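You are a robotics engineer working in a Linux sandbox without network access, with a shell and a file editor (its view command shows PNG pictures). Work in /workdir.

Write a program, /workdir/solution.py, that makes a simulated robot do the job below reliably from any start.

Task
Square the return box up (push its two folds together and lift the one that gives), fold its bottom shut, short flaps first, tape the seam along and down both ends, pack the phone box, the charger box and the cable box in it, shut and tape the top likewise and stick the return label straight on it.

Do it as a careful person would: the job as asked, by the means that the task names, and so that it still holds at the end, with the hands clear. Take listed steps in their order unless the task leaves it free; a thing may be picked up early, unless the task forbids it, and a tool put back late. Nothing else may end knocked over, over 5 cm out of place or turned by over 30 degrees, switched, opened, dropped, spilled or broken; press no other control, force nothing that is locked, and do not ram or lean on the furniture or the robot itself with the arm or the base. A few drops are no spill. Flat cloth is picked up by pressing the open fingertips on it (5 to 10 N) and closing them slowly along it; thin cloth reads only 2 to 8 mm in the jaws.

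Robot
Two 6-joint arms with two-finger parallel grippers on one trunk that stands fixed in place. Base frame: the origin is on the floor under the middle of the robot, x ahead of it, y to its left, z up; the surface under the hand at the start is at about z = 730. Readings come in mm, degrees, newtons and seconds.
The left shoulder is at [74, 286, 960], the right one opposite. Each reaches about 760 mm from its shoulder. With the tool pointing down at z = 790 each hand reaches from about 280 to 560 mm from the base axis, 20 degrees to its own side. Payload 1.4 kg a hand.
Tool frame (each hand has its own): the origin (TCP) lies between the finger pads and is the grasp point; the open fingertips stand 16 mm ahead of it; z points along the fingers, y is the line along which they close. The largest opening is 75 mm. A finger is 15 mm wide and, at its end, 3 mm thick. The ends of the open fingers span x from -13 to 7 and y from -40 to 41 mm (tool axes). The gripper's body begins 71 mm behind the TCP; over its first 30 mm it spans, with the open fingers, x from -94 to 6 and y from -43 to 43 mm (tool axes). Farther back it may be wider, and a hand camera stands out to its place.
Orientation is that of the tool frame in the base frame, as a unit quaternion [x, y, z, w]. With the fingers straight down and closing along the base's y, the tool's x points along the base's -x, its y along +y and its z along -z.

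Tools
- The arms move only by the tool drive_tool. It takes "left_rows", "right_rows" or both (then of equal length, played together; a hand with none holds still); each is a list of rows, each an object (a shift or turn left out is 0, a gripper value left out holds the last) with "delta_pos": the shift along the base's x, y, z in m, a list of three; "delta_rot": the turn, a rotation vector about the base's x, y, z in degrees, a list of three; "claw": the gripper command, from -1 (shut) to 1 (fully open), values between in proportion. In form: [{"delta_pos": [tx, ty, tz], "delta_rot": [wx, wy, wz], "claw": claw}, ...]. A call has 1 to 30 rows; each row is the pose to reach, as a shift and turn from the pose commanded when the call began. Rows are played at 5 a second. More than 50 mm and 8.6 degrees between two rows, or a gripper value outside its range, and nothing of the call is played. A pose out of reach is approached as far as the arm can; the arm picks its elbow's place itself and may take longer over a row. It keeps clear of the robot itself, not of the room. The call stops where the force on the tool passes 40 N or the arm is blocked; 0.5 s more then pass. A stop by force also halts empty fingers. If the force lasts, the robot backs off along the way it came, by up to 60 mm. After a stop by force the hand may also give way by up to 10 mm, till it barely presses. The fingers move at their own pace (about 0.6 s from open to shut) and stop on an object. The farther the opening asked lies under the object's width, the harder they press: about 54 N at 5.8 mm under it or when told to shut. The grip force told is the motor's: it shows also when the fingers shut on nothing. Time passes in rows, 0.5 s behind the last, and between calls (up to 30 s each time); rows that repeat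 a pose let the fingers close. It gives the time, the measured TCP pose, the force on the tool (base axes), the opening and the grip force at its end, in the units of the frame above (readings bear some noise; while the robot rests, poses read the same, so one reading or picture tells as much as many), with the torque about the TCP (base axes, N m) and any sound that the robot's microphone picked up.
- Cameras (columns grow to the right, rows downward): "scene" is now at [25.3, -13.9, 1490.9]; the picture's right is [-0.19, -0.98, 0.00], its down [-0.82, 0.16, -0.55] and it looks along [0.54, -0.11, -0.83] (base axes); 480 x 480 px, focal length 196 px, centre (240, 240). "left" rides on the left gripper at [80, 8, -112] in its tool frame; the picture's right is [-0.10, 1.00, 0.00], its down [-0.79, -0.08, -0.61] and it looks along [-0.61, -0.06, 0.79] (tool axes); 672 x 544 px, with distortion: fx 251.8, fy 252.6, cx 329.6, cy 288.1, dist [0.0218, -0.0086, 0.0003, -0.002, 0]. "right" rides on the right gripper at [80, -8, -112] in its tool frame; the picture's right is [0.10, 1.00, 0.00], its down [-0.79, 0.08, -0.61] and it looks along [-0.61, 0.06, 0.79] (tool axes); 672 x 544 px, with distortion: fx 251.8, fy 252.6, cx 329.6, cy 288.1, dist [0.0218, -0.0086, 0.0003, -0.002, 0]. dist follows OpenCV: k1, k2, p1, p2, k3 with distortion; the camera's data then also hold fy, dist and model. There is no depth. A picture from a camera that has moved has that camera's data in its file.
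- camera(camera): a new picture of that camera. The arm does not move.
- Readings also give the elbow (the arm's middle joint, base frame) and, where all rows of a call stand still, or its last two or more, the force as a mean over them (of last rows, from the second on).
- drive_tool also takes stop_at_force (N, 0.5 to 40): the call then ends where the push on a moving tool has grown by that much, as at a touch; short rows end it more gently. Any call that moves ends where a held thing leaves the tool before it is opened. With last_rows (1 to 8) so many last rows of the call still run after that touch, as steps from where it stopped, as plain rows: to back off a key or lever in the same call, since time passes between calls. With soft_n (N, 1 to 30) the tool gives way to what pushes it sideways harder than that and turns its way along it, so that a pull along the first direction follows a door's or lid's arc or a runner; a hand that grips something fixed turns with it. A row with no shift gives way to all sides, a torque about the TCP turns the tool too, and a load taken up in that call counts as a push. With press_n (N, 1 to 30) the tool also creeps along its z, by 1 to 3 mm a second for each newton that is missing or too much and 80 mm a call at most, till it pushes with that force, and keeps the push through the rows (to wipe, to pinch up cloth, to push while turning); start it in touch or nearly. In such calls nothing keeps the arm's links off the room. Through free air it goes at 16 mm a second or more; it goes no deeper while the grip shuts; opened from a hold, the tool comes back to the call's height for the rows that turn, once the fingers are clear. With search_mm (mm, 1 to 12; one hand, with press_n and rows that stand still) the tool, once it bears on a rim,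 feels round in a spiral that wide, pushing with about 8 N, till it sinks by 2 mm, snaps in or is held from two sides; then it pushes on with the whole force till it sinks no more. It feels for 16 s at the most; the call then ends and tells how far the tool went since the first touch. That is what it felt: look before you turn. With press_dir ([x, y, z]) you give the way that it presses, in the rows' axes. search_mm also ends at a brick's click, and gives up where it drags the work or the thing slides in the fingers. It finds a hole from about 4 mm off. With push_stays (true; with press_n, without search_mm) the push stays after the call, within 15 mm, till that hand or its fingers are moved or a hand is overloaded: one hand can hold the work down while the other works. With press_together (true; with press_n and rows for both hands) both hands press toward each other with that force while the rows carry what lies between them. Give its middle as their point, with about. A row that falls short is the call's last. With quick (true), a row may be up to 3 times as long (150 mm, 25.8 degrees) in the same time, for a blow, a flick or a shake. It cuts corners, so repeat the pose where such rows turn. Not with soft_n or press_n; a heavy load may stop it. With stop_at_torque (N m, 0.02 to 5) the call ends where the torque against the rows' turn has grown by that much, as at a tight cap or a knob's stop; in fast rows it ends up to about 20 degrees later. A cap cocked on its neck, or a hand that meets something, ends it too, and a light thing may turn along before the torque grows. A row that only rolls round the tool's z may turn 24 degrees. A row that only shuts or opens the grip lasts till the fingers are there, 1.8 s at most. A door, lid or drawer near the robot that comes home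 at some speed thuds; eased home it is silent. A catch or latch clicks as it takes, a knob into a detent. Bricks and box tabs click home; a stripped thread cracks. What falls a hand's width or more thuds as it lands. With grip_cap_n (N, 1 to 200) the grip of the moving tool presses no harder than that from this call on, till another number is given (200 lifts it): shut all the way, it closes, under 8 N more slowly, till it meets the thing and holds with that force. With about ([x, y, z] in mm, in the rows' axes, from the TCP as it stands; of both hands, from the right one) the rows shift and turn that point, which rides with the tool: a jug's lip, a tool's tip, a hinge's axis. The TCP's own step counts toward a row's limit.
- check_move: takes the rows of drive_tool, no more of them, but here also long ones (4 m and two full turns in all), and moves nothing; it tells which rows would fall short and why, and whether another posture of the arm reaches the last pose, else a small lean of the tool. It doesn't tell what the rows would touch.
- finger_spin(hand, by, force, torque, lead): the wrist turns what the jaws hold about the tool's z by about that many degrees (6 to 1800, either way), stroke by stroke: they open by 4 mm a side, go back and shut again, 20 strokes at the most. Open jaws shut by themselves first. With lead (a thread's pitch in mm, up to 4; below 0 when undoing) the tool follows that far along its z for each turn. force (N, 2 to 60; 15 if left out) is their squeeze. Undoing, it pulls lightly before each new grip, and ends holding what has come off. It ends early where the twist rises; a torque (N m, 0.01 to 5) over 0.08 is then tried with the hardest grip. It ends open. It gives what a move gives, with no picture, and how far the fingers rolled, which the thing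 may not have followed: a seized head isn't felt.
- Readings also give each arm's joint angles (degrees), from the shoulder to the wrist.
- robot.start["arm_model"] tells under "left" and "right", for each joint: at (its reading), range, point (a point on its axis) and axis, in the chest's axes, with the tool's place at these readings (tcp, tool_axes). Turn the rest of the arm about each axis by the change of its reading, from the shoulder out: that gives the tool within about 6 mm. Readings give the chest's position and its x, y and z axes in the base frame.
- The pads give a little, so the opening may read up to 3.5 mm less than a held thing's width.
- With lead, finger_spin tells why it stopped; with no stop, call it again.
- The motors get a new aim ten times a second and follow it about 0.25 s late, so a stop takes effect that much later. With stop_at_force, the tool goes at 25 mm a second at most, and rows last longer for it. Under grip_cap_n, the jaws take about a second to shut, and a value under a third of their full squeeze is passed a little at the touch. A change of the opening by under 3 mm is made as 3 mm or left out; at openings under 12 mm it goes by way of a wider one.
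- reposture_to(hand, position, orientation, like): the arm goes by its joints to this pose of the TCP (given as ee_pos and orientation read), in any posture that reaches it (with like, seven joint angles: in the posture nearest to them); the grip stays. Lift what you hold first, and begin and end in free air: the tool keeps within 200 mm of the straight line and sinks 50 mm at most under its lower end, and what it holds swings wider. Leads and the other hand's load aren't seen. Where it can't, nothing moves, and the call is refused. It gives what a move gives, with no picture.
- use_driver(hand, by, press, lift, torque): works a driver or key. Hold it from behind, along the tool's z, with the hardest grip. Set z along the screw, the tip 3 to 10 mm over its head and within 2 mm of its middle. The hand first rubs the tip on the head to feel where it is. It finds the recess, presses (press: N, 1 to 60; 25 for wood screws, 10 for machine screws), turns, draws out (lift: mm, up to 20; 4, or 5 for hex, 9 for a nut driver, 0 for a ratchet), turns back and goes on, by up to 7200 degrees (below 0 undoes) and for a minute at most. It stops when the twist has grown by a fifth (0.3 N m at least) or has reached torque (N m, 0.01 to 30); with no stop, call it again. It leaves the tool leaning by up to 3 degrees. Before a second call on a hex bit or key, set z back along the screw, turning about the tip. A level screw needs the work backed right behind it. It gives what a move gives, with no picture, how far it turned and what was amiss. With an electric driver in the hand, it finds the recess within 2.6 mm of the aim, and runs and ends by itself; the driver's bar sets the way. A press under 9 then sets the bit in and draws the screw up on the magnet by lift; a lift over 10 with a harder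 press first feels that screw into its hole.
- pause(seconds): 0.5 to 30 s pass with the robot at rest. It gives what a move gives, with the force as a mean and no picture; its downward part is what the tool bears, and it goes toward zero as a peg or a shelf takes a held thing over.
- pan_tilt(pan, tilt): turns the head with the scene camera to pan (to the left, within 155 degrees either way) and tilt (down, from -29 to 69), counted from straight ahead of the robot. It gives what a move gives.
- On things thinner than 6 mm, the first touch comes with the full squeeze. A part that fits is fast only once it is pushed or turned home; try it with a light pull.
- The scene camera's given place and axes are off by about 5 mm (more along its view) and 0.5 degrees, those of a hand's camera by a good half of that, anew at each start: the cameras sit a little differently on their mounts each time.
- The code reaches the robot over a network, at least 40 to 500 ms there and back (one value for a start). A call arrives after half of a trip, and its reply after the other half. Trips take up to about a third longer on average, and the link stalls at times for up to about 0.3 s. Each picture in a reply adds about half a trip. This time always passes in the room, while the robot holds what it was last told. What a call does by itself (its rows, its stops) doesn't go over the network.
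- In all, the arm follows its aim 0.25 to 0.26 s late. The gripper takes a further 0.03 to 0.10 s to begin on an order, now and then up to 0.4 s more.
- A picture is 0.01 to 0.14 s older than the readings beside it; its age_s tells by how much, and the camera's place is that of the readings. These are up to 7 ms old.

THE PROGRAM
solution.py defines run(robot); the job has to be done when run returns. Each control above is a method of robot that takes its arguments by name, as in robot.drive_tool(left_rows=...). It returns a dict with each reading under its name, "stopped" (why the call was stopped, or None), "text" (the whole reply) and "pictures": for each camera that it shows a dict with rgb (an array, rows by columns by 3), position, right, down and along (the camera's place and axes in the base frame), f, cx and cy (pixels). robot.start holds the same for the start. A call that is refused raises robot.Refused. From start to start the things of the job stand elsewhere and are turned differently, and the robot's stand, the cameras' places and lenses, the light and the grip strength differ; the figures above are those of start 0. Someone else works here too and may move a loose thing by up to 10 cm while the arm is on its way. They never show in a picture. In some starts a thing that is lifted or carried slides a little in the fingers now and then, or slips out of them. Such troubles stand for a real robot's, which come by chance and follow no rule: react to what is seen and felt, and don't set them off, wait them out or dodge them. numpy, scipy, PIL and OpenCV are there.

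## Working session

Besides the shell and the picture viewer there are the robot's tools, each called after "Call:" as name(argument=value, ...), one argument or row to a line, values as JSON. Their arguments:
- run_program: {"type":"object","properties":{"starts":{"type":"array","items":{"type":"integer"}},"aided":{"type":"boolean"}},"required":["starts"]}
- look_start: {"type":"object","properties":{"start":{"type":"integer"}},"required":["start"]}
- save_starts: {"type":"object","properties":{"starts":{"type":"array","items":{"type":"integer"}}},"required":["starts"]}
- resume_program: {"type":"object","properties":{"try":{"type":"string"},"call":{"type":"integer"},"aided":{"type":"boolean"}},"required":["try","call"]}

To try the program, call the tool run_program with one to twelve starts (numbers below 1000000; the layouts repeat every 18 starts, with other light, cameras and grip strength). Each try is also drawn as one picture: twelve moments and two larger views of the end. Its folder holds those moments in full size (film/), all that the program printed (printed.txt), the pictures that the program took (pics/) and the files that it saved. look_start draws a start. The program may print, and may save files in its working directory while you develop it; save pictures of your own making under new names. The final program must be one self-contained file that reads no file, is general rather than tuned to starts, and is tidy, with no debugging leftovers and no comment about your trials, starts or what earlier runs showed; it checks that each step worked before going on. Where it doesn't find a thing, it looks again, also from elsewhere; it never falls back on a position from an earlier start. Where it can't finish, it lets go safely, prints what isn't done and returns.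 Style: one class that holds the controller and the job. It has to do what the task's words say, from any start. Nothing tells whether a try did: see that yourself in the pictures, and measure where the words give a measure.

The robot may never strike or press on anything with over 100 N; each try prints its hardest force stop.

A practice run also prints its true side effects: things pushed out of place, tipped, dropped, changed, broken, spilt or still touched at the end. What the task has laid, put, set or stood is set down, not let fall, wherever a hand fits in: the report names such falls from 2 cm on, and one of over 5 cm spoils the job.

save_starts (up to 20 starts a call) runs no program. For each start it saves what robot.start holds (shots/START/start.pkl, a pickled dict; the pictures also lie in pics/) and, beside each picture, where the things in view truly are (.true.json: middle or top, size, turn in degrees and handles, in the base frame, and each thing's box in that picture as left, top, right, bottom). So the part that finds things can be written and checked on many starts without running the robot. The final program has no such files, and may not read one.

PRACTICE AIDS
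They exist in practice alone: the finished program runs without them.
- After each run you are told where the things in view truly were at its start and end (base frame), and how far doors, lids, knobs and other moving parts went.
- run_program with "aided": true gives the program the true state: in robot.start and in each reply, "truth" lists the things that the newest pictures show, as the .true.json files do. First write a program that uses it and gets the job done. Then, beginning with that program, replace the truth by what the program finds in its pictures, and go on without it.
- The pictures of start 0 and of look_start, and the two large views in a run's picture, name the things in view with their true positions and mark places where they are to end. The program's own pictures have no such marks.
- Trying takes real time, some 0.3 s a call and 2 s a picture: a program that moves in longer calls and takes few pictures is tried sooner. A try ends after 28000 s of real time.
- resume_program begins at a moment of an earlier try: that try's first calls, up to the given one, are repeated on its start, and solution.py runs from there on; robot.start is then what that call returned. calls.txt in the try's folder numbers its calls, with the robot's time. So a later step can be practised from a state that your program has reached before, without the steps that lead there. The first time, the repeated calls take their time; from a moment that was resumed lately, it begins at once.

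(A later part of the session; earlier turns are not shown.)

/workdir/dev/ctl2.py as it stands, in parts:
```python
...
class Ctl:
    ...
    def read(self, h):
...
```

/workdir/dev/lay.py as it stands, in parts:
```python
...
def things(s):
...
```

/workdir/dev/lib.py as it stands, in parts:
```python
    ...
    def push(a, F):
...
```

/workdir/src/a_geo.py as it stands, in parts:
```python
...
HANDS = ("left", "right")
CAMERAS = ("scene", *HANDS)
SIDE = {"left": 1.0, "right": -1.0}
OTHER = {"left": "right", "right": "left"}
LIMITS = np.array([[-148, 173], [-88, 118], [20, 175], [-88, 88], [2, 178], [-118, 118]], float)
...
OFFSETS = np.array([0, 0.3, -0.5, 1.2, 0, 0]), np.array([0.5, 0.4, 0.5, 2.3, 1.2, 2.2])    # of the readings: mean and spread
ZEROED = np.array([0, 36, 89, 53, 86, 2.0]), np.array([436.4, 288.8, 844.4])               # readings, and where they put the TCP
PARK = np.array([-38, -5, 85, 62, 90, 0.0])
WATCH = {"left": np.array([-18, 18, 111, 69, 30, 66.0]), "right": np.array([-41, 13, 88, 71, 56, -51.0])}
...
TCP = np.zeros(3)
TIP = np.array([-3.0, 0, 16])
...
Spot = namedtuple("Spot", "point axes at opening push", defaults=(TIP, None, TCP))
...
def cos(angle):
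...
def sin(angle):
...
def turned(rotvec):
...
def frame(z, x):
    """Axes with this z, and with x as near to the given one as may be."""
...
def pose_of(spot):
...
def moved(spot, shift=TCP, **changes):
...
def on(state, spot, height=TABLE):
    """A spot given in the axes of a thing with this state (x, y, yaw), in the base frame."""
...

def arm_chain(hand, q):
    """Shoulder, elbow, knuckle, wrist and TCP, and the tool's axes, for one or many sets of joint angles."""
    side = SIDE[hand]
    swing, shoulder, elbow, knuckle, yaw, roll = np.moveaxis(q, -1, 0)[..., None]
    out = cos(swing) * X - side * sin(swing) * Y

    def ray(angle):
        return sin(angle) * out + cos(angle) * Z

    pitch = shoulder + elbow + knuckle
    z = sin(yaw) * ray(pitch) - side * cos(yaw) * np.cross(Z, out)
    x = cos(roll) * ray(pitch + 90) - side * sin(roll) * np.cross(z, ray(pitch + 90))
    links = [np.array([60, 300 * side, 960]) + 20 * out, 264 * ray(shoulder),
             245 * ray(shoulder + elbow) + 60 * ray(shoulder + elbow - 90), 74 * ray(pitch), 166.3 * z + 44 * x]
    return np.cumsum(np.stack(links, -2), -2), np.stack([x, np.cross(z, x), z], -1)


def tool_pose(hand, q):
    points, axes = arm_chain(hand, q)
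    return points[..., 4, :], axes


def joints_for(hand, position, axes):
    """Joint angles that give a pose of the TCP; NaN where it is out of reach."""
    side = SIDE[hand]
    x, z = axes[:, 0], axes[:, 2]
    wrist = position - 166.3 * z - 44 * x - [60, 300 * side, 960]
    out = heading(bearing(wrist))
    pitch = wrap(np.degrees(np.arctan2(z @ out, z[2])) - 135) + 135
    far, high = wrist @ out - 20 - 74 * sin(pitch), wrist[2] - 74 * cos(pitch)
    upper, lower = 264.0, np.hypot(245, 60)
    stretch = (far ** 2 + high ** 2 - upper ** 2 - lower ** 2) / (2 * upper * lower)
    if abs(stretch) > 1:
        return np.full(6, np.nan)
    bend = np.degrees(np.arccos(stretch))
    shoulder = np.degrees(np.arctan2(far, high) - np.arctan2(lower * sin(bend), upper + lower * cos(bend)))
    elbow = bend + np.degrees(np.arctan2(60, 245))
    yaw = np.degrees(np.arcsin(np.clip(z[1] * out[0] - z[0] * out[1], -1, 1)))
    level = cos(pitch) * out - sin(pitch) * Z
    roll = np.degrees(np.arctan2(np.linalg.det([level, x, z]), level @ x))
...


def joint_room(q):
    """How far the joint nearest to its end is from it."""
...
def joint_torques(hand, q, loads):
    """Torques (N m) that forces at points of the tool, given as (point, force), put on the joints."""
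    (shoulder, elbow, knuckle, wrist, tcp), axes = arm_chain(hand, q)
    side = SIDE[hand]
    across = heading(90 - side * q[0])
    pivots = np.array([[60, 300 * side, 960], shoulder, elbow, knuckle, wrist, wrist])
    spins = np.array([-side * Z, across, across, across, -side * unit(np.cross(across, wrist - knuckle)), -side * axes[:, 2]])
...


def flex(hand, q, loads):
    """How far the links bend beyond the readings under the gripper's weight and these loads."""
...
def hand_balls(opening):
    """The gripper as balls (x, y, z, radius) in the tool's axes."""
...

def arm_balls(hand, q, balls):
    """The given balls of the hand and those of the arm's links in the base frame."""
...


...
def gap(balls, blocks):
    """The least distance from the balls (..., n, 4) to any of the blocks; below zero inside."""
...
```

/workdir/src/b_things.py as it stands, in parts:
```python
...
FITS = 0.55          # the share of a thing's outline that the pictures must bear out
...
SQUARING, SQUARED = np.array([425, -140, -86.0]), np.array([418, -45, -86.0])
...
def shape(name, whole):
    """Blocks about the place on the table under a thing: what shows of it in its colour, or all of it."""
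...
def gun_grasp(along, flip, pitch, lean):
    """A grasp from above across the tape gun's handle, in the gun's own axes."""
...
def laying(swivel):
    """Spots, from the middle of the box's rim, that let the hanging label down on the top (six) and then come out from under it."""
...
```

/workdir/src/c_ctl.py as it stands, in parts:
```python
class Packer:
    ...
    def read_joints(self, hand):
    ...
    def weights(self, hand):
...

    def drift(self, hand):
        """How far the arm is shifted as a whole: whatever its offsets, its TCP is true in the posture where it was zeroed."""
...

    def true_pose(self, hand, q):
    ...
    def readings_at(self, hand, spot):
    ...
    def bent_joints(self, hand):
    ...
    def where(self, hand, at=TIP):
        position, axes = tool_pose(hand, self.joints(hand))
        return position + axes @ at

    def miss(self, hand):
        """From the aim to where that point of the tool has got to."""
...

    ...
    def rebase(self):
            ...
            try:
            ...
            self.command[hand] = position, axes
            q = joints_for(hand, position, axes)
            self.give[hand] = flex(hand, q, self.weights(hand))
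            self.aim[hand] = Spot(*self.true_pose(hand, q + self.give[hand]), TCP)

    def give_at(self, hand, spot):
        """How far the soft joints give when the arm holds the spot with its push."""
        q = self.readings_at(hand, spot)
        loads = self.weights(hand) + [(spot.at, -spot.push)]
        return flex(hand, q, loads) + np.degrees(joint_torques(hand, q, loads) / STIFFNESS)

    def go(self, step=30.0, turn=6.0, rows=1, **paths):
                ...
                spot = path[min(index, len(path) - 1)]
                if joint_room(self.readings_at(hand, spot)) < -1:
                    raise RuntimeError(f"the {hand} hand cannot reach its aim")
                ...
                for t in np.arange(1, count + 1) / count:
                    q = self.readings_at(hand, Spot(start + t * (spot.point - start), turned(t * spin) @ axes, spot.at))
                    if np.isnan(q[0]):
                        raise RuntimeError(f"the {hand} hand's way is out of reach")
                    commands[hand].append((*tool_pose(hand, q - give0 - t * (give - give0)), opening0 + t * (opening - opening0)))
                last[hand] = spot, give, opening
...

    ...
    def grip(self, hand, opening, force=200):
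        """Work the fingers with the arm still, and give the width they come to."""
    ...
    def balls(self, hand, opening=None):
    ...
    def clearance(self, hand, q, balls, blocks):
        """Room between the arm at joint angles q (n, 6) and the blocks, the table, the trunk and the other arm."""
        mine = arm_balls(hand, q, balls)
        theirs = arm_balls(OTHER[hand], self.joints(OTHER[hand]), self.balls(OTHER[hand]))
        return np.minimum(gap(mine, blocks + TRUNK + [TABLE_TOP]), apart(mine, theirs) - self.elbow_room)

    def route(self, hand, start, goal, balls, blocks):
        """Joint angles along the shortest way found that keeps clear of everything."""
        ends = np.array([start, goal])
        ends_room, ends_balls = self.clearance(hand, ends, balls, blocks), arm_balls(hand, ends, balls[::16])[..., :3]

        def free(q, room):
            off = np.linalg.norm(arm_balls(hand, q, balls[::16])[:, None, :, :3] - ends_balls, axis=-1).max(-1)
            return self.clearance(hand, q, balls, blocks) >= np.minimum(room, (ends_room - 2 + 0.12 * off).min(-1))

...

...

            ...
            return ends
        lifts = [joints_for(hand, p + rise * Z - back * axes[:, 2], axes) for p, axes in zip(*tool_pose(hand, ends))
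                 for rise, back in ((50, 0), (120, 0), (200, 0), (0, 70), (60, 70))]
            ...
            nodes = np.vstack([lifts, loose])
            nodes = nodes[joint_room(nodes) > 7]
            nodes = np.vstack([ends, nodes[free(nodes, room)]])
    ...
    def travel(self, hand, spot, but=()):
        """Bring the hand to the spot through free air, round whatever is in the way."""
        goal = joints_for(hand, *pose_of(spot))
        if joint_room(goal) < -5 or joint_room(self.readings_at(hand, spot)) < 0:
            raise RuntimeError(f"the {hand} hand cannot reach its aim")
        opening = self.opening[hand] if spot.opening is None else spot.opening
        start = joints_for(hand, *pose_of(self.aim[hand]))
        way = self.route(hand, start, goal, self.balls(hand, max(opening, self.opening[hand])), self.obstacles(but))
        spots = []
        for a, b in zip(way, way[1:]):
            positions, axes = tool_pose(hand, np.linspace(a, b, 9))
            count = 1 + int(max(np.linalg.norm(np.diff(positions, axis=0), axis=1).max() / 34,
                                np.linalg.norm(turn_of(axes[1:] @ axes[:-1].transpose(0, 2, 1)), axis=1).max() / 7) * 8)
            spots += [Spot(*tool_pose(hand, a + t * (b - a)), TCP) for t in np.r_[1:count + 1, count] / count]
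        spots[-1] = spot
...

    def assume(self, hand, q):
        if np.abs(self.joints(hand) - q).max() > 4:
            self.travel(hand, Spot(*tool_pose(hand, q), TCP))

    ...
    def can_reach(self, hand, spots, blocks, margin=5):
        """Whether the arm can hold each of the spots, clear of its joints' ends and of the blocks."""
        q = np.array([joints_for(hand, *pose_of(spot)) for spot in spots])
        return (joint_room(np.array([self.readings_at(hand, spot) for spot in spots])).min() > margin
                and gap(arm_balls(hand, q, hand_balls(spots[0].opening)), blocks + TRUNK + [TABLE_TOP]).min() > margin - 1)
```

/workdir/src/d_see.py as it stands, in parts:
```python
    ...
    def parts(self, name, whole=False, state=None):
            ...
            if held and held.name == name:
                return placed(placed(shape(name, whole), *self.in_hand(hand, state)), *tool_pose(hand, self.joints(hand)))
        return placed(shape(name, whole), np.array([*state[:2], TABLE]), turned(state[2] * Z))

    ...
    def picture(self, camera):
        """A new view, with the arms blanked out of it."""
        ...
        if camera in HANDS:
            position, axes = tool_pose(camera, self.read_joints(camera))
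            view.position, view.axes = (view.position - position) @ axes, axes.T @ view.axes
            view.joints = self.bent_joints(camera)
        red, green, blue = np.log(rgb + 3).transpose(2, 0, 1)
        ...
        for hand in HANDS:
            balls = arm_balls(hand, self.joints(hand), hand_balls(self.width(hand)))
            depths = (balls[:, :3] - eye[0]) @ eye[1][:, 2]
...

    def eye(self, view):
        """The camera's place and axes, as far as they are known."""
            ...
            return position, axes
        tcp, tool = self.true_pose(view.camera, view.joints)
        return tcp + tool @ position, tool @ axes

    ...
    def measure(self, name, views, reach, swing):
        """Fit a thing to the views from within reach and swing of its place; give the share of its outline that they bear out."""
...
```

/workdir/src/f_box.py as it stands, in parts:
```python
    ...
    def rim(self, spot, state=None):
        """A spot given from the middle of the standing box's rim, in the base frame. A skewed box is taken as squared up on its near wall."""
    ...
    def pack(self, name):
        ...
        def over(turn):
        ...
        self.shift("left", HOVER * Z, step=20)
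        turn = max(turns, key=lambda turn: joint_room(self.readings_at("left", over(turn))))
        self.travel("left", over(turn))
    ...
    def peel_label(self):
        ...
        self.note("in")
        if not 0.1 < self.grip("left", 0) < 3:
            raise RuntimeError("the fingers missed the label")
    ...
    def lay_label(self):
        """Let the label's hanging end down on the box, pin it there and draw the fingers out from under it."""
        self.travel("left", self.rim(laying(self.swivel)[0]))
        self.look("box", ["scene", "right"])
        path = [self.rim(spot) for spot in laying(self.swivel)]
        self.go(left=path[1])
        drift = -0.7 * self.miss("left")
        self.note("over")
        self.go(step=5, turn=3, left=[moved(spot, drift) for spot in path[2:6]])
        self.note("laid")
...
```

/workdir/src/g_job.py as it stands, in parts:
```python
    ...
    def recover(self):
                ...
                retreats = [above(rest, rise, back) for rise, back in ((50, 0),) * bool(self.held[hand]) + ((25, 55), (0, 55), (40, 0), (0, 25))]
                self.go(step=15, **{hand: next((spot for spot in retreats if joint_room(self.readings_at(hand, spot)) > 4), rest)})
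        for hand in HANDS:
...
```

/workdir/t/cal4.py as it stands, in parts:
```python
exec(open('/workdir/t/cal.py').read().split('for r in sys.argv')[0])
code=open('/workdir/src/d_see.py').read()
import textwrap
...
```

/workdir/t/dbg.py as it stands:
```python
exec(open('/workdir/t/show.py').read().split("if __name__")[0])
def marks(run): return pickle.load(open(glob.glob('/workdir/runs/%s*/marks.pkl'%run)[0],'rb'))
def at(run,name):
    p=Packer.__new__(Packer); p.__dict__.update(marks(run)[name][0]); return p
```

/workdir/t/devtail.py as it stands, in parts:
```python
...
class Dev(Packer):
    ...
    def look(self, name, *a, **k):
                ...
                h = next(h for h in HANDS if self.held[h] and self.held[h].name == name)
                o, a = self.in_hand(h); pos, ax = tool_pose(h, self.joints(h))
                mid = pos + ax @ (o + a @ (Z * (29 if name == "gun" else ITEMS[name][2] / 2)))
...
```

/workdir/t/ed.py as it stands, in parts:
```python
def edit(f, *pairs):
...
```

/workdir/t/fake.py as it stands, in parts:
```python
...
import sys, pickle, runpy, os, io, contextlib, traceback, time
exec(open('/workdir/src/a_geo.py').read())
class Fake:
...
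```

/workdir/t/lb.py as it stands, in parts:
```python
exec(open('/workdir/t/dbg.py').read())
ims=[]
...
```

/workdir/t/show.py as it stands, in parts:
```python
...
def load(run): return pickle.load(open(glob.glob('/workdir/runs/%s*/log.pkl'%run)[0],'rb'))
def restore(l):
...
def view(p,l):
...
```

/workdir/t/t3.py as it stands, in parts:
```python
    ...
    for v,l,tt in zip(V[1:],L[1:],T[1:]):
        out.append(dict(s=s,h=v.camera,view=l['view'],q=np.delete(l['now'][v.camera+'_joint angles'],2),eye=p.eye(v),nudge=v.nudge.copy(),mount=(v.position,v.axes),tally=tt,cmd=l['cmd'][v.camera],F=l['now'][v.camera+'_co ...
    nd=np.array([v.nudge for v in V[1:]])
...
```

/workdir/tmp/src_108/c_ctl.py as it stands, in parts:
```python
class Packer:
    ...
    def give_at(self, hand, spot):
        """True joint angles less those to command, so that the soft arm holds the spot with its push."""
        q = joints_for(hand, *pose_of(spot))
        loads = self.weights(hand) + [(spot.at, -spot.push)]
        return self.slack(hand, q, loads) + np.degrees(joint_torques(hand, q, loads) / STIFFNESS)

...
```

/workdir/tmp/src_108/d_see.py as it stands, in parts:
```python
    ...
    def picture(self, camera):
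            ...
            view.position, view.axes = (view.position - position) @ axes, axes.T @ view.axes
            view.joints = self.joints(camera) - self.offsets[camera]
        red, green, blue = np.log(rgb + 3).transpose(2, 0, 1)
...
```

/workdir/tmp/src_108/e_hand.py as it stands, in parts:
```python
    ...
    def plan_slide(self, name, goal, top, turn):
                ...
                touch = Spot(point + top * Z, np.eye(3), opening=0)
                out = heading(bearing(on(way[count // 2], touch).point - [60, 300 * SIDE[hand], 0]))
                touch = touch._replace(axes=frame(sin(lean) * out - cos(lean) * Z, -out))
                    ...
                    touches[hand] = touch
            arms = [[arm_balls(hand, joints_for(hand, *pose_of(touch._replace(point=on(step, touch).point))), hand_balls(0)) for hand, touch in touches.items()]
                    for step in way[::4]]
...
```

View /workdir/tmp/a.png

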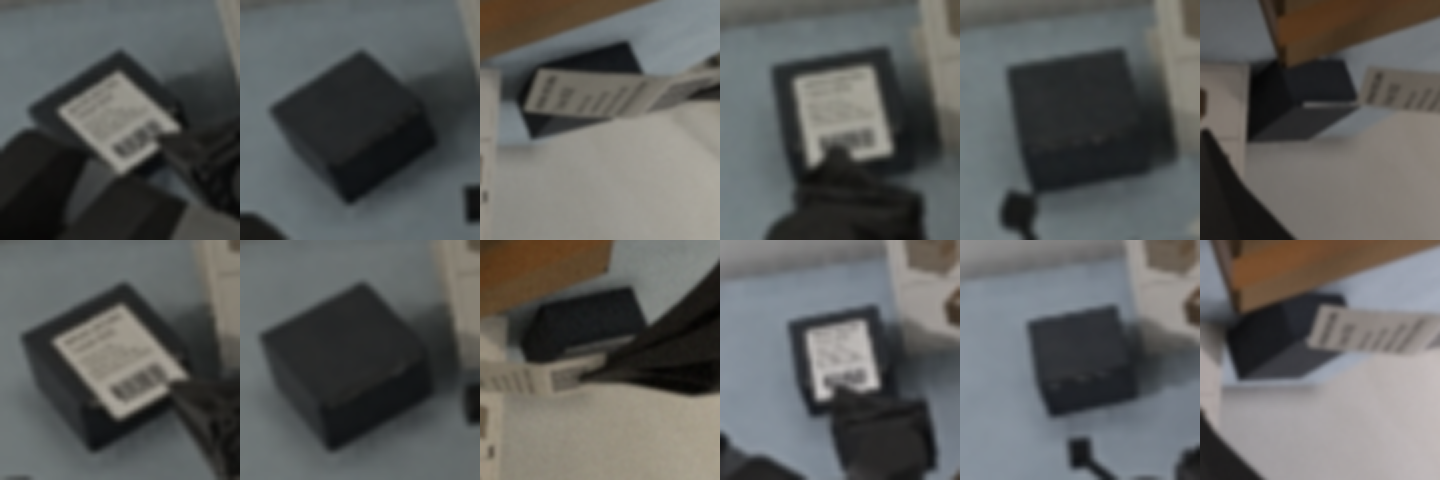

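```bash
cd /workdir; sed -n 1253p runs/110_start14/solution.py; awk '$1>=140 && $1<=385' runs/110_start14/full.txt | cut -c1-165; echo; awk '$1>=700' runs/110_start17/full.txt | cut -c1-165; grep "gun" runs/110_start17/full.txt | cut -c1-165; grep -h "touch" runs/110_start1[1-3]/full.txt | cut -c1-100
```

```text
            self.go(rows=4, left=on(flat, moved(stop, -away * X, push=inward * X - down * Z)),
148 look#31 gun  390 -543 47 | err -1 1 0 | exp 0 0 0 | 0.97 97
152 look#32 box  431 -151 -86 2 0 0 0 0 | err -1 0 0 | exp 0 0 0 | 0.88 334
158 look#35 box  430 -152 -86 2 0 0 0 0 | err -1 -1 -1 | exp 0 1 1 | 1.00 95
162    touch l[-1 -1 2] w0.0 r[1 0 2] w5.8
163    touch l[-1 -1 2] w0.0 r[1 0 2] w5.8
164    touch l[-8 1 2] w0.0 r[9 1 1] w6.1
165   ! 165 drive_tool [('stopped', 'stopped in row 2 (right hand): the force on the tool passed its limit at 40 N (the readings are from after the stop); the comman
183    review 0.91 l 2 0 0 0 0; 0.88 l 2 0 0 0 0; l[-1 1 2] w22.1 r[0 1 2] w27.9
183 @ square_up2 t336 12:19:30
183 look#40 box  430 -143 -86 2 0 0 0 0 | err -1 -1 0 | exp 0 0 0 | 0.88 320
188 look#43 box  430 -143 -86 2 0 0 0 0 | err -1 0 -1 | exp 0 0 1 | 1.00 94
192    touch l[-1 -1 2] w0.0 r[3 0 1] w5.8
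193    touch l[-1 -1 2] w0.0 r[3 0 1] w5.8
194    touch l[-9 0 1] w0.0 r[6 2 1] w6.1
195    touch l[2 0 2] w0.0 r[-5 1 1] w5.8
196    sq 12 l[2 0 1] w0.0 r[-1 0 -3] w5.4
197    sq 15 l[3 -1 2] w0.0 r[-2 0 -1] w5.4
198    sq 30 l[2 0 1] w0.0 r[-3 -1 1] w5.4
199    sq 50 l[2 0 1] w0.0 r[-1 0 0] w5.8
200    sq 70 l[1 1 1] w0.0 r[-4 0 2] w6.1
201    sq 90 l[1 1 2] w0.0 r[-6 0 2] w6.1
202    sq 108 l[1 1 2] w0.0 r[-6 -2 2] w6.1
213 look#44 box  429 -40 -88 86 -1 3 -2 0 | err 0 -2 0 0 -1 3 -2 0 | exp -5 -8 3 | 0.95 307
217 @ stand_up0 t393 12:21:16
218 look#47 box  428 -40 -87 86 -1 4 -2 0 | err -1 -2 0 0 -1 4 -2 0 | exp 1 0 -1 | 0.99 73
222    at l[0 0 -2] w0.0 r[3 10 26] w3.1
223    bite l[0 0 -2] w0.0 r[1 1 1] w2.7
231 look#48 box  480 -195 -64 80 -1 0 4 1 | err -1 -2 0 0 -1 0 3 0 | exp 0 -17 0 | 0.90 286
235 @ crease0 t431 12:22:31
237 look#51 box  482 -194 -64 79 -1 -1 2 2 | err 1 -1 0 -1 -1 -1 2 1 | exp -2 -1 0 | 0.97 59
244    short l[-3 2 1] w2.7 r[43 16 28] w0.0
260    review 1.00 s 87 -1 13 1 -1; 0.97 s 87 -1 13 0 -1; l[-2 0 1] w24.5 r[1 0 1] w22.1
260 @ crease1 t487 12:24:13
262 look#56 box  459 -150 -66 85 -1 13 0 -1 | err 0 -1 0 -1 -1 0 1 -2 | exp -2 -1 -1 | 0.92 50
271 look#57 box  474 -180 -53 83 0 13 3 0 | err -1 -2 0 0 0 0 4 -1 | exp 6 -32 -11 | 0.94 314
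277 look#60 box FAIL 474 -180 -53 83 0 13 3 0 | err -1 -2 0 0 0 0 4 -1 | exp 0 0 0 | 0.50 10
279 look#61 box  473 -179 -52 83 2 11 1 0 | err -1 -2 1 0 2 -1 2 0 | exp 0 0 -1 | 0.88 272
290 look#64 box  484 -203 -56 81 0 13 3 0 | err -1 -2 0 0 0 0 5 -1 | exp -4 -9 -8 | 0.94 298
295 look#67 box FAIL 484 -203 -56 81 0 13 3 0 | err -1 -2 0 0 0 0 5 -1 | exp 0 0 0 | 0.55 11
297 look#68 box  484 -204 -55 81 1 12 0 0 | err -1 -2 1 0 1 -1 2 -1 | exp 0 1 -1 | 0.87 260
308 look#71 box  481 -212 -60 79 1 13 3 0 | err -1 -2 0 0 1 0 4 -1 | exp -1 0 -4 | 0.93 280
314 look#74 box  483 -211 -60 79 1 13 3 0 | err 1 -1 0 0 1 0 4 -1 | exp -3 -1 0 | 1.00 35
321    short l[-1 1 1] w2.7 r[6 -2 2] w0.0
328 look#75 box  476 -198 -60 90 0 55 2 -1 | err -1 -1 0 1 0 1 3 -1 | exp -1 -2 0 | 0.93 326
334 look#78 box  478 -198 -60 89 -2 53 -2 1 | err 0 -1 0 -1 -2 -1 -2 1 | exp -2 0 0 | 0.94 66
341    short l[-5 -1 -7] w0.0 r[0 0 0] w2.7
348    held l[2 -1 0] w0.0 r[3 -2 -3] w74.8
351    pinched l[-2 4 0] w2.7 r[2 -5 -4] w74.8
352    long l[0 0 3] w2.7 r[3 -5 -4] w74.5
360 look#79 box  477 -202 -64 91 84 86 41 -4 | err -1 -2 0 0 -2 0 0 -2 | exp 3 -10 0 | 0.93 292
365 look#82 box  478 -201 -63 89 83 85 41 -1 | err 0 -1 0 -1 -3 -1 0 1 | exp -1 -1 -1 | 0.95 85
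369    pinched l[0 2 4] w2.7 r[1 -1 -1] w74.5
370    long l[1 0 4] w2.7 r[1 -1 -1] w74.5
378 look#83 box  425 -151 -50 90 84 88 40 43 | err 0 -1 -1 0 -1 2 0 2 | exp -5 -1 1 | 0.95 298
382 @ seal0 t748 12:30:51
383 look#86 gun  388 -549 47 | err -3 -5 1 | exp 1 9 -1 | 0.75 138

702 @ put_gun_back0 t1301 12:44:48
703 look#150 gun  402 -549 49 | err -1 2 0 | exp -12 6 -2 | 0.90 114
706   ! 706 drive_tool [('stopped', 'stopped in row 5 (right hand): the force on the tool passed its limit at 40 N (the readings are from after the stop); the comman
724    review 0.93 s 90 90 90 90 90; l[-1 2 1] w35.1 r[1 1 1] w74.8
724 @ put_gun_back1 t1334 12:45:24
725 look#155 gun  402 -549 49 | err 0 2 0 | exp 0 2 -1 | 0.91 110
736 look#156 gun  441 -571 -4 | err -1 -6 0 | exp -3 3 0 | 0.88 109
148 look#37 gun  438 -568 -4 | err 2 -6 0 | exp -1 8 0 | 0.88 114
159 look#38 gun  389 -543 43 | err -1 0 0 | exp 1 0 4 | 0.90 109
286 look#62 gun  384 -547 44 | err -6 -4 1 | exp 5 4 -1 | 0.72 140
298 inhand#64 gun  [ 0.8 -0.3  0.8  0.   0.9 -0.5] true-mine uwz 3 0 3 | 0.67 79
562 look#115 gun  391 -552 47 | err -6 -4 1 | exp 4 8 -1 | 0.76 140
574 inhand#117 gun  [ 2.3 -0.3  2.5  0.1  3.8 -0.7] true-mine uwz 3 2 5 | 0.71 79
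702 @ put_gun_back0 t1301 12:44:48
703 look#150 gun  402 -549 49 | err -1 2 0 | exp -12 6 -2 | 0.90 114
724 @ put_gun_back1 t1334 12:45:24
725 look#155 gun  402 -549 49 | err 0 2 0 | exp 0 2 -1 | 0.91 110
736 look#156 gun  441 -571 -4 | err -1 -6 0 | exp -3 3 0 | 0.88 109
153    touch l[-1 -1 2] w0.0 r[1 -2 2] w5.8
154    touch l[-1 -1 2] w0.0 r[1 -2 2] w5.8
155    touch l[-9 0 2] w0.0 r[9 0 2] w5.8
156    touch l[2 -1 2] w0.0 r[-5 0 1] w5.4
156    touch l[-1 0 2] w0.0 r[1 -2 1] w5.3
157    touch l[-2 -1 2] w0.0 r[1 -1 2] w5.3
158    touch l[-9 1 3] w0.0 r[7 0 1] w5.3
159    touch l[0 2 3] w0.0 r[-6 -1 0] w5.3
150    touch l[-1 0 1] w0.0 r[2 0 2] w6.9
151    touch l[-1 1 2] w0.0 r[2 1 2] w6.9
152    touch l[-8 2 2] w0.0 r[9 2 2] w6.9
153    touch l[0 1 2] w0.0 r[-4 0 2] w6.6
```

```bash
cd /workdir/t; cat > r2.py <<'E'
exec(open('/workdir/t/dbg.py').read())
def cond(h,q):
    J=np.array([joint_torques(h,q,[(TCP,f)]) for f in np.eye(3)]+[(joint_torques(h,q,[(TCP+1000*tool_pose(h,q)[1].T@a,b)])-joint_torques(h,q,[(TCP,b)])) for a,b in ((Y,Z),(Z,X),(X,Y))]).T
    G=np.linalg.inv(J)[:3]*[1,1,1,.15,.15,.15]
    return max(np.linalg.norm(G@s) for s in itertools.product((-1,1),repeat=6))
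L=load('110_start14'); p=restore(L[35]); flat=p.things['box']; print(p.offsets, flat)
fork = Spot(174 * X + 2 * Z, turned(-10 * Z) @ frame(-sin(48) * X - cos(48) * Z, -Y), TIP - 3 * Y, 6)
stop = Spot(-169 * X + 2 * Z, frame(sin(56) * X - cos(56) * Z, -Y), opening=0)
for f in (flat,flat+[0,8,0,0,0,0,0,0],np.r_[SQUARING]):
  for h,sp in (('right',fork),('left',stop)):
    q=p.readings_at(h,on(f,sp)); print(h,q.round(),joint_room(q).round(),cond(h,q).round())
L=load('110_start17')
for i in (150,155):
    p=restore(L[i]); q=p.read_joints('right'); q2=p.readings_at('right',moved(p.aim['right'],-75*Z)); print(q.round(),q2.round(),cond('right',q).round(),cond('right',q2).round(),p.offsets['right'],p.now['right_contact_force'])
for l in L[15::6]:
    p=restore(l); print([(cond(h,p.read_joints(h)).round(), np.linalg.norm(p.now[h+'_contact_force']).round()) for h in HANDS].__repr__().replace('np.float64',''),end=' ')
E
python3 r2.py
```

```text
{'left': array([ 0.26,  0.26, -0.64,  1.62,  1.86,  3.44]), 'right': array([-0.7 ,  0.26, -0.49,  1.01, -1.53, -4.11])} [ 430.56 -151.02  -85.74    2.      0.      0.      0.      0.  ]
right [-21.  64.  77.  56.  46. -19.] 32.0 13.0
left [ 18.  55. 108. -14.  38.  34.] 36.0 10.0
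right [-20.  63.  78.  54.  46. -18.] 34.0 13.0
left [ 17.  54. 109. -13.  38.  32.] 36.0 10.0
right [-20.  62.  81.  52.  46. -17.] 36.0 12.0
left [ 17.  54. 110. -13.  38.  32.] 36.0 10.0
[-38.  38.  89.  50.  90. -85.] [-38.  46.  94.  37.  90. -85.] 10.0 10.0 [ 0.33  0.33 -0.52  2.84 -0.13  0.48] [-1.2, 1.0, 0.6]
[-37.  40.  85.  52.  90. -85.] [-37.  48.  90.  39.  90. -85.] 11.0 10.0 [ 0.33  0.33 -0.52  2.84 -0.13  0.48] [-1.6, 1.6, 1.1]
[((39.0), (3.0)), ((11.0), (1.0))] [((11.0), (2.0)), ((9.0), (1.0))] [((50.0), (1.0)), ((9.0), (1.0))] [((30.0), (4.0)), ((9.0), (2.0))] [((12.0), (2.0)), ((11.0), (2.0))] [((12.0), (1.0)), ((11.0), (2.0))] [((12.0), (1.0)), ((11.0), (1.0))] [((12.0), (1.0)), ((11.0), (2.0))] [((11.0), (1.0)), ((11.0), (3.0))] [((12.0), (1.0)), ((11.0), (1.0))] [((12.0), (1.0)), ((11.0), (1.0))] [((12.0), (2.0)), ((11.0), (1.0))] [((12.0), (1.0)), ((11.0), (1.0))] [((15.0), (2.0)), ((11.0), (1.0))] [((11.0), (2.0)), ((11.0), (2.0))] [((12.0), (1.0)), ((11.0), (1.0))] [((9.0), (2.0)), ((11.0), (1.0))] [((10.0), (8.0)), ((10.0), (4.0))] [((12.0), (2.0)), ((11.0), (2.0))] [((12.0), (1.0)), ((11.0), (1.0))] [((11.0), (1.0)), ((10.0), (1.0))] [((10.0), (3.0)), ((11.0), (1.0))] [((12.0), (1.0)), ((11.0), (2.0))] [((12.0), (1.0)), ((11.0), (1.0))] 
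```

```bash
cd /workdir/t; cat > r3.py <<'E'
exec(open('/workdir/t/dbg.py').read())
roll=shape('gun',True)[1:]
for flip,pitches in ((180,(0,-10,-20,-30,-45)),(0,(0,12))):
  for along in (-48,-60,-72,-84):
    row=[]
    for pitch in pitches:
        pos,ax=pose_of(gun_grasp(along,flip,pitch,0)); g=[]
        for o in (60,22):
            b=hand_balls(o).copy(); b[:,:3]=pos+b[:,:3]@ax.T
            d=np.maximum(np.hypot(b[:,0]-32,b[:,1]-8.5)-50,b[:,2]-58)-b[:,3]; g.append(round(d.min()))
        row.append(g)
    print(flip,along,row)
E
python3 r3.py; cd ..; python3 - <<'E'
import json,glob
for s in range(18):
    for f in sorted(glob.glob('/workdir/shots/%d/pics/*scene*.true.json'%s)):
        d=json.load(open(f)); d=d if isinstance(d,list) else d.get('things',d)
        for t in d:
            if 'gun' in t['name']: print(s,{k:v for k,v in t.items() if k not in('name','box')})
E
```

```text
180 -48 [[-3, -3], [2, 2], [7, 7], [11, 12], [10, 11]]
180 -60 [[0, 0], [6, 6], [13, 13], [21, 21], [22, 22]]
180 -72 [[7, 7], [16, 16], [24, 24], [30, 30], [34, 34]]
180 -84 [[10, 10], [18, 18], [27, 27], [37, 38], [46, 46]]
0 -48 [[24, 24], [21, 22]]
0 -60 [[36, 36], [33, 34]]
0 -72 [[48, 48], [45, 45]]
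0 -84 [[60, 60], [57, 57]]
1 {'centre': [462.0, -545.0, 759.0], 'size': [307.0, 125.0, 58.0], 'yaw': -10.0, 'tilt': 0, 'foot_top_z': [730.0, 788.0], 'handles': [[366.0, -546.0, 759.0]]}
2 {'centre': [539.0, -512.0, 759.0], 'size': [307.0, 125.0, 58.0], 'yaw': 33.0, 'tilt': 0, 'foot_top_z': [730.0, 788.0], 'handles': [[470.0, -577.0, 759.0]]}
4 {'centre': [473.0, -407.0, 759.0], 'size': [307.0, 125.0, 58.0], 'yaw': 5.0, 'tilt': 0, 'foot_top_z': [730.0, 788.0], 'handles': [[382.0, -432.0, 759.0]]}
15 {'centre': [502.0, -595.0, 759.0], 'size': [307.0, 125.0, 58.0], 'yaw': 35.0, 'tilt': 0, 'foot_top_z': [730.0, 788.0], 'handles': [[436.0, -663.0, 759.0]]}
16 {'centre': [514.0, -455.0, 759.0], 'size': [307.0, 125.0, 58.0], 'yaw': 24.0, 'tilt': 0, 'foot_top_z': [730.0, 788.0], 'handles': [[436.0, -509.0, 759.0]]}
17 {'centre': [429.0, -562.0, 759.0], 'size': [307.0, 125.0, 58.0], 'yaw': -5.0, 'tilt': 0, 'foot_top_z': [730.0, 788.0], 'handles': [[335.0, -571.0, 759.0]]}
```

```bash
cd /workdir; cat > t/e1.py <<'E'
from ed import edit
edit('src/a_geo.py',
('''SIDE = {"left": 1.0, "right": -1.0}
''','''BASES = {"left": np.array([60, 300, 960.0]), "right": np.array([60, -300, 960.0])}
'''),
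('''ZEROED = np.array([0, 36, 89, 53, 86, 2.0]), np.array([436.4, 288.8, 844.4])               # readings, and where they put the TCP
''','''ZEROED = np.array([0, 36, 89, 53, 86, 2.0])           # the readings at which the TCP is read right
'''),
('''def arm_chain(hand, q):''','''def arm_chain(base, q):'''),
('''    side = SIDE[hand]
    swing, shoulder''','''    side = np.sign(base[1])
    swing, shoulder'''),
('''[np.array([60, 300 * side, 960]) + 20 * out,''','''[base + 20 * out,'''),
('''def tool_pose(hand, q):
    points, axes = arm_chain(hand, q)''','''def tool_pose(base, q):
    points, axes = arm_chain(base, q)'''),
('''def joints_for(hand, position, axes):''','''def joints_for(base, position, axes):'''),
('''    side = SIDE[hand]
    x, z = axes''','''    side = np.sign(base[1])
    x, z = axes'''),
('''44 * x - [60, 300 * side, 960]''','''44 * x - base'''),
('''    (shoulder, elbow, knuckle, wrist, tcp), axes = arm_chain(hand, q)
    side = SIDE[hand]
''','''    (shoulder, elbow, knuckle, wrist, tcp), axes = arm_chain(BASES[hand], q)
    side = np.sign(BASES[hand][1])
'''),
('''np.array([[60, 300 * side, 960], shoulder,''','''np.array([BASES[hand], shoulder,'''),
('''def arm_balls(hand, q, balls):''','''def arm_balls(base, q, balls):'''),
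('''    points, axes = arm_chain(hand, q)
    on_hand''','''    points, axes = arm_chain(base, q)
    on_hand'''))
s=open('src/c_ctl.py').read()
a,b=s.index('    def drift(self'),s.index('    def miss(self')
s=s[:a]+'''    def base(self, hand):
        """Where the arm sets out from, given that its offsets do not move the TCP in the posture in which it was zeroed."""
        (read, true), _ = tool_pose(BASES[hand], ZEROED + np.outer((0, 1), self.offsets[hand]))
        return BASES[hand] + read - true + [1.7, BASES[hand][1] / 160, 3.4]

    def joints(self, hand):
        """The true joint angles."""
        q, aim = self.read_joints(hand), self.aim[hand]
        return q + self.offsets[hand] + flex(hand, q, self.weights(hand) + [(aim.at, -aim.push)])

    def joints_at(self, hand, spot):
        return joints_for(self.base(hand), *pose_of(spot))

    def leeway(self, hand, spot):
        """How far from their ends the joints are with the tool at the spot."""
        return joint_room(self.joints_at(hand, spot) - self.offsets[hand])

    def tool(self, hand, q=None):
        """The true pose of the TCP, now or at other joint angles."""
        return tool_pose(self.base(hand), self.joints(hand) if q is None else q)

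    def where(self, hand, at=TIP):
        position, axes = self.tool(hand)
        return position + axes @ at

'''+s[b:]
open('src/c_ctl.py','w').write(s)
edit('src/c_ctl.py',
('''            q = joints_for(hand, position, axes)
            self.give[hand] = flex(hand, q, self.weights(hand))
            self.aim[hand] = Spot(*self.true_pose(hand, q + self.give[hand]), TCP)
''','''            q = joints_for(BASES[hand], position, axes)
            self.give[hand] = self.offsets[hand] + flex(hand, q, self.weights(hand))
            self.aim[hand] = Spot(*self.tool(hand, q + self.give[hand]), TCP)
'''),
('''        """How far the soft joints give when the arm holds the spot with its push."""
        q = self.readings_at(hand, spot)
        loads = self.weights(hand) + [(spot.at, -spot.push)]
        return flex(''','''        """True joint angles less those to command, so that the soft arm holds the spot with its push."""
        q = self.joints_at(hand, spot)
        loads = self.weights(hand) + [(spot.at, -spot.push)]
        return self.offsets[hand] + flex('''),
('''joint_room(self.readings_at(hand, spot)) < -1''','''self.leeway(hand, spot) < -1'''),
('''q = self.readings_at(hand, Spot(start''','''q = self.joints_at(hand, Spot(start'''),
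('''(*tool_pose(hand, q - give0''','''(*tool_pose(BASES[hand], q - give0'''),
('''            position, axes = tool_pose(hand, self.joints(hand))
            self.things[held''','''            position, axes = self.tool(hand)
            self.things[held'''),
('''        mine = arm_balls(hand, q, balls)
        theirs = arm_balls(OTHER[hand], ''','''        mine = arm_balls(self.base(hand), q, balls)
        theirs = arm_balls(self.base(OTHER[hand]), '''),
('''        ends = np.array([start, goal])
        ends_room, ends_balls = self.clearance(hand, ends, balls, blocks), arm_balls(hand, ends,''','''        base, ends = self.base(hand), np.array([start, goal])
        ends_room, ends_balls = self.clearance(hand, ends, balls, blocks), arm_balls(base, ends,'''),
('''np.linalg.norm(arm_balls(hand, q, balls[::16])''','''np.linalg.norm(arm_balls(base, q, balls[::16])'''),
('''[joints_for(hand, p + rise * Z - back * axes[:, 2], axes) for p, axes in zip(*tool_pose(hand, ends))''','''[joints_for(base, p + rise * Z - back * axes[:, 2], axes) for p, axes in zip(*tool_pose(base, ends))'''),
('''nodes[joint_room(nodes) > 7]''','''nodes[joint_room(nodes - self.offsets[hand]) > 6]'''),
('''        goal = joints_for(hand, *pose_of(spot))
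        if joint_room(goal) < -5 or joint_room(self.readings_at(hand, spot)) < 0:
''','''        if self.leeway(hand, spot) < 0:
'''),
('''        start = joints_for(hand, *pose_of(self.aim[hand]))
''','''        start, goal = self.joints_at(hand, self.aim[hand]), self.joints_at(hand, spot)
'''),
('''tool_pose(hand, np.linspace(a, b, 9))''','''self.tool(hand, np.linspace(a, b, 9))'''),
('''Spot(*tool_pose(hand, a + t * (b - a)), TCP)''','''Spot(*self.tool(hand, a + t * (b - a)), TCP)'''),
('''Spot(*tool_pose(hand, q), TCP))''','''Spot(*self.tool(hand, q), TCP))'''),
('''        q = np.array([joints_for(hand, *pose_of(spot)) for spot in spots])
        return (joint_room(np.array([self.readings_at(hand, spot) for spot in spots])).min() > margin
                and gap(arm_balls(hand, q,''','''        base = self.base(hand)
        q = np.array([joints_for(base, *pose_of(spot)) for spot in spots])
        return (joint_room(q - self.offsets[hand]).min() > margin
                and gap(arm_balls(base, q,'''))
edit('src/d_see.py',
('''*tool_pose(hand, self.joints(hand)))''','''*self.tool(hand))'''),
('''tool_pose(camera, self.read_joints(camera))''','''tool_pose(BASES[camera], self.read_joints(camera))'''),
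('''self.bent_joints(camera)''','''self.joints(camera) - self.offsets[camera]'''),
('''arm_balls(hand, self.joints(hand), hand_balls(self.width''','''arm_balls(self.base(hand), self.joints(hand), hand_balls(self.width'''),
('''self.true_pose(view.camera, view.joints)''','''self.tool(view.camera, view.joints + self.offsets[view.camera])'''))
edit('src/e_hand.py',
('''.point - [60, 300 * SIDE[hand], 0]))''','''.point - BASES[hand]))'''),
('''[[arm_balls(hand, joints_for(hand, *pose_of(touch._replace(point=on(step, touch).point))), hand_balls(0)) for''','''[[arm_balls(self.base(hand), self.joints_at(hand, touch._replace(point=on(step, touch).point)), hand_balls(0)) for'''))
edit('src/g_job.py',('joint_room(self.readings_at(hand, spot)) > 4','self.leeway(hand, spot) > 4'))
edit('src/f_box.py',('joint_room(self.readings_at("left", over(turn)))','self.leeway("left", over(turn))'),
('''        if not 0.1 < self.grip("left", 0) < 3:''','''        if self.grip("left", 0) > 3:'''),
('''        self.travel("left", self.rim(laying(self.swivel)[0]))
''','''        self.travel("left", self.rim(laying(self.swivel)[0]))
        self.things["label"] = self.things["feeder"].copy()
        if self.measure("label", [self.picture("scene")], 10, 8) > FITS:
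            self.swivel, self.things["label"] = None, self.things.pop("feeder")
            raise RuntimeError("the label has stayed on its feeder")
        del self.things["label"]
'''))
edit('t/devtail.py',('tool_pose(h, self.joints(h))','self.tool(h)'))
E
PYTHONPATH=t python3 t/e1.py; grep -n "SIDE\[\|readings_at\|true_pose\|tool_pose(hand\|joints_for(hand\|arm_balls(hand" src/*.py; cat t/plan.py
```

```text
exec(open('off.py').read())
TRUE[10]['gun']=np.array([556,-660,-3.])
class P(Packer):
    def travel(s,*a,**k): pass
    def go(s,*a,**k): pass
    def park(s,*a): pass
    def look(s,*a): return 0
    def miss(s,h): return TCP
    def grip(s,h,o,force=0): return GRIPS[s.cur][0]
    def shift(s,*a,**k): pass
    def take(s,name,choose):
        s.cur=name; h,g=Packer.take(s,name,choose);  return h,g
    def lower(s,h,st,*a):  print(s.cur[:2],*np.int32(st),end='; '); Packer.lower(s,h,st,*a)
    def plan_slide(s,n,g,t,turn):
        touches,way=Packer.plan_slide(s,n,g,t,turn); print('slide',n,len(way),way[-1].round().astype(int),'room %.0f'%s.room_round(n,[np.r_[w,s.things[n][3:]] for w in way[1:]]),*['%s%.0f'%(h[0],np.degrees(np.arccos(-t.axes[2,2]))) for h,t in touches.items()],end=' '); return touches,way
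for s in eval(sys.argv[1]):
    L=log(s); p=P(Replay(L)); p.at_rest=True; p.aim={h:Spot(TCP,np.eye(3)) for h in HANDS}; v,=views_of(p,L,[0]); p.map_table(v); put(p,TRUE[s]); t=time.time(); print(s,end=' ')
    try:
        p.clear_table(); p.slide('box',SQUARING,11,(15,6))
        if len(sys.argv)>2: home=p.things['gun'].copy(); p.move_gun(GUN_STAND.copy(),(20,8)); p.move_gun(home,(25,12))
    except RuntimeError as e: print('ERR',e,end='')
    print(' t%.0f'%(time.time()-t))
```

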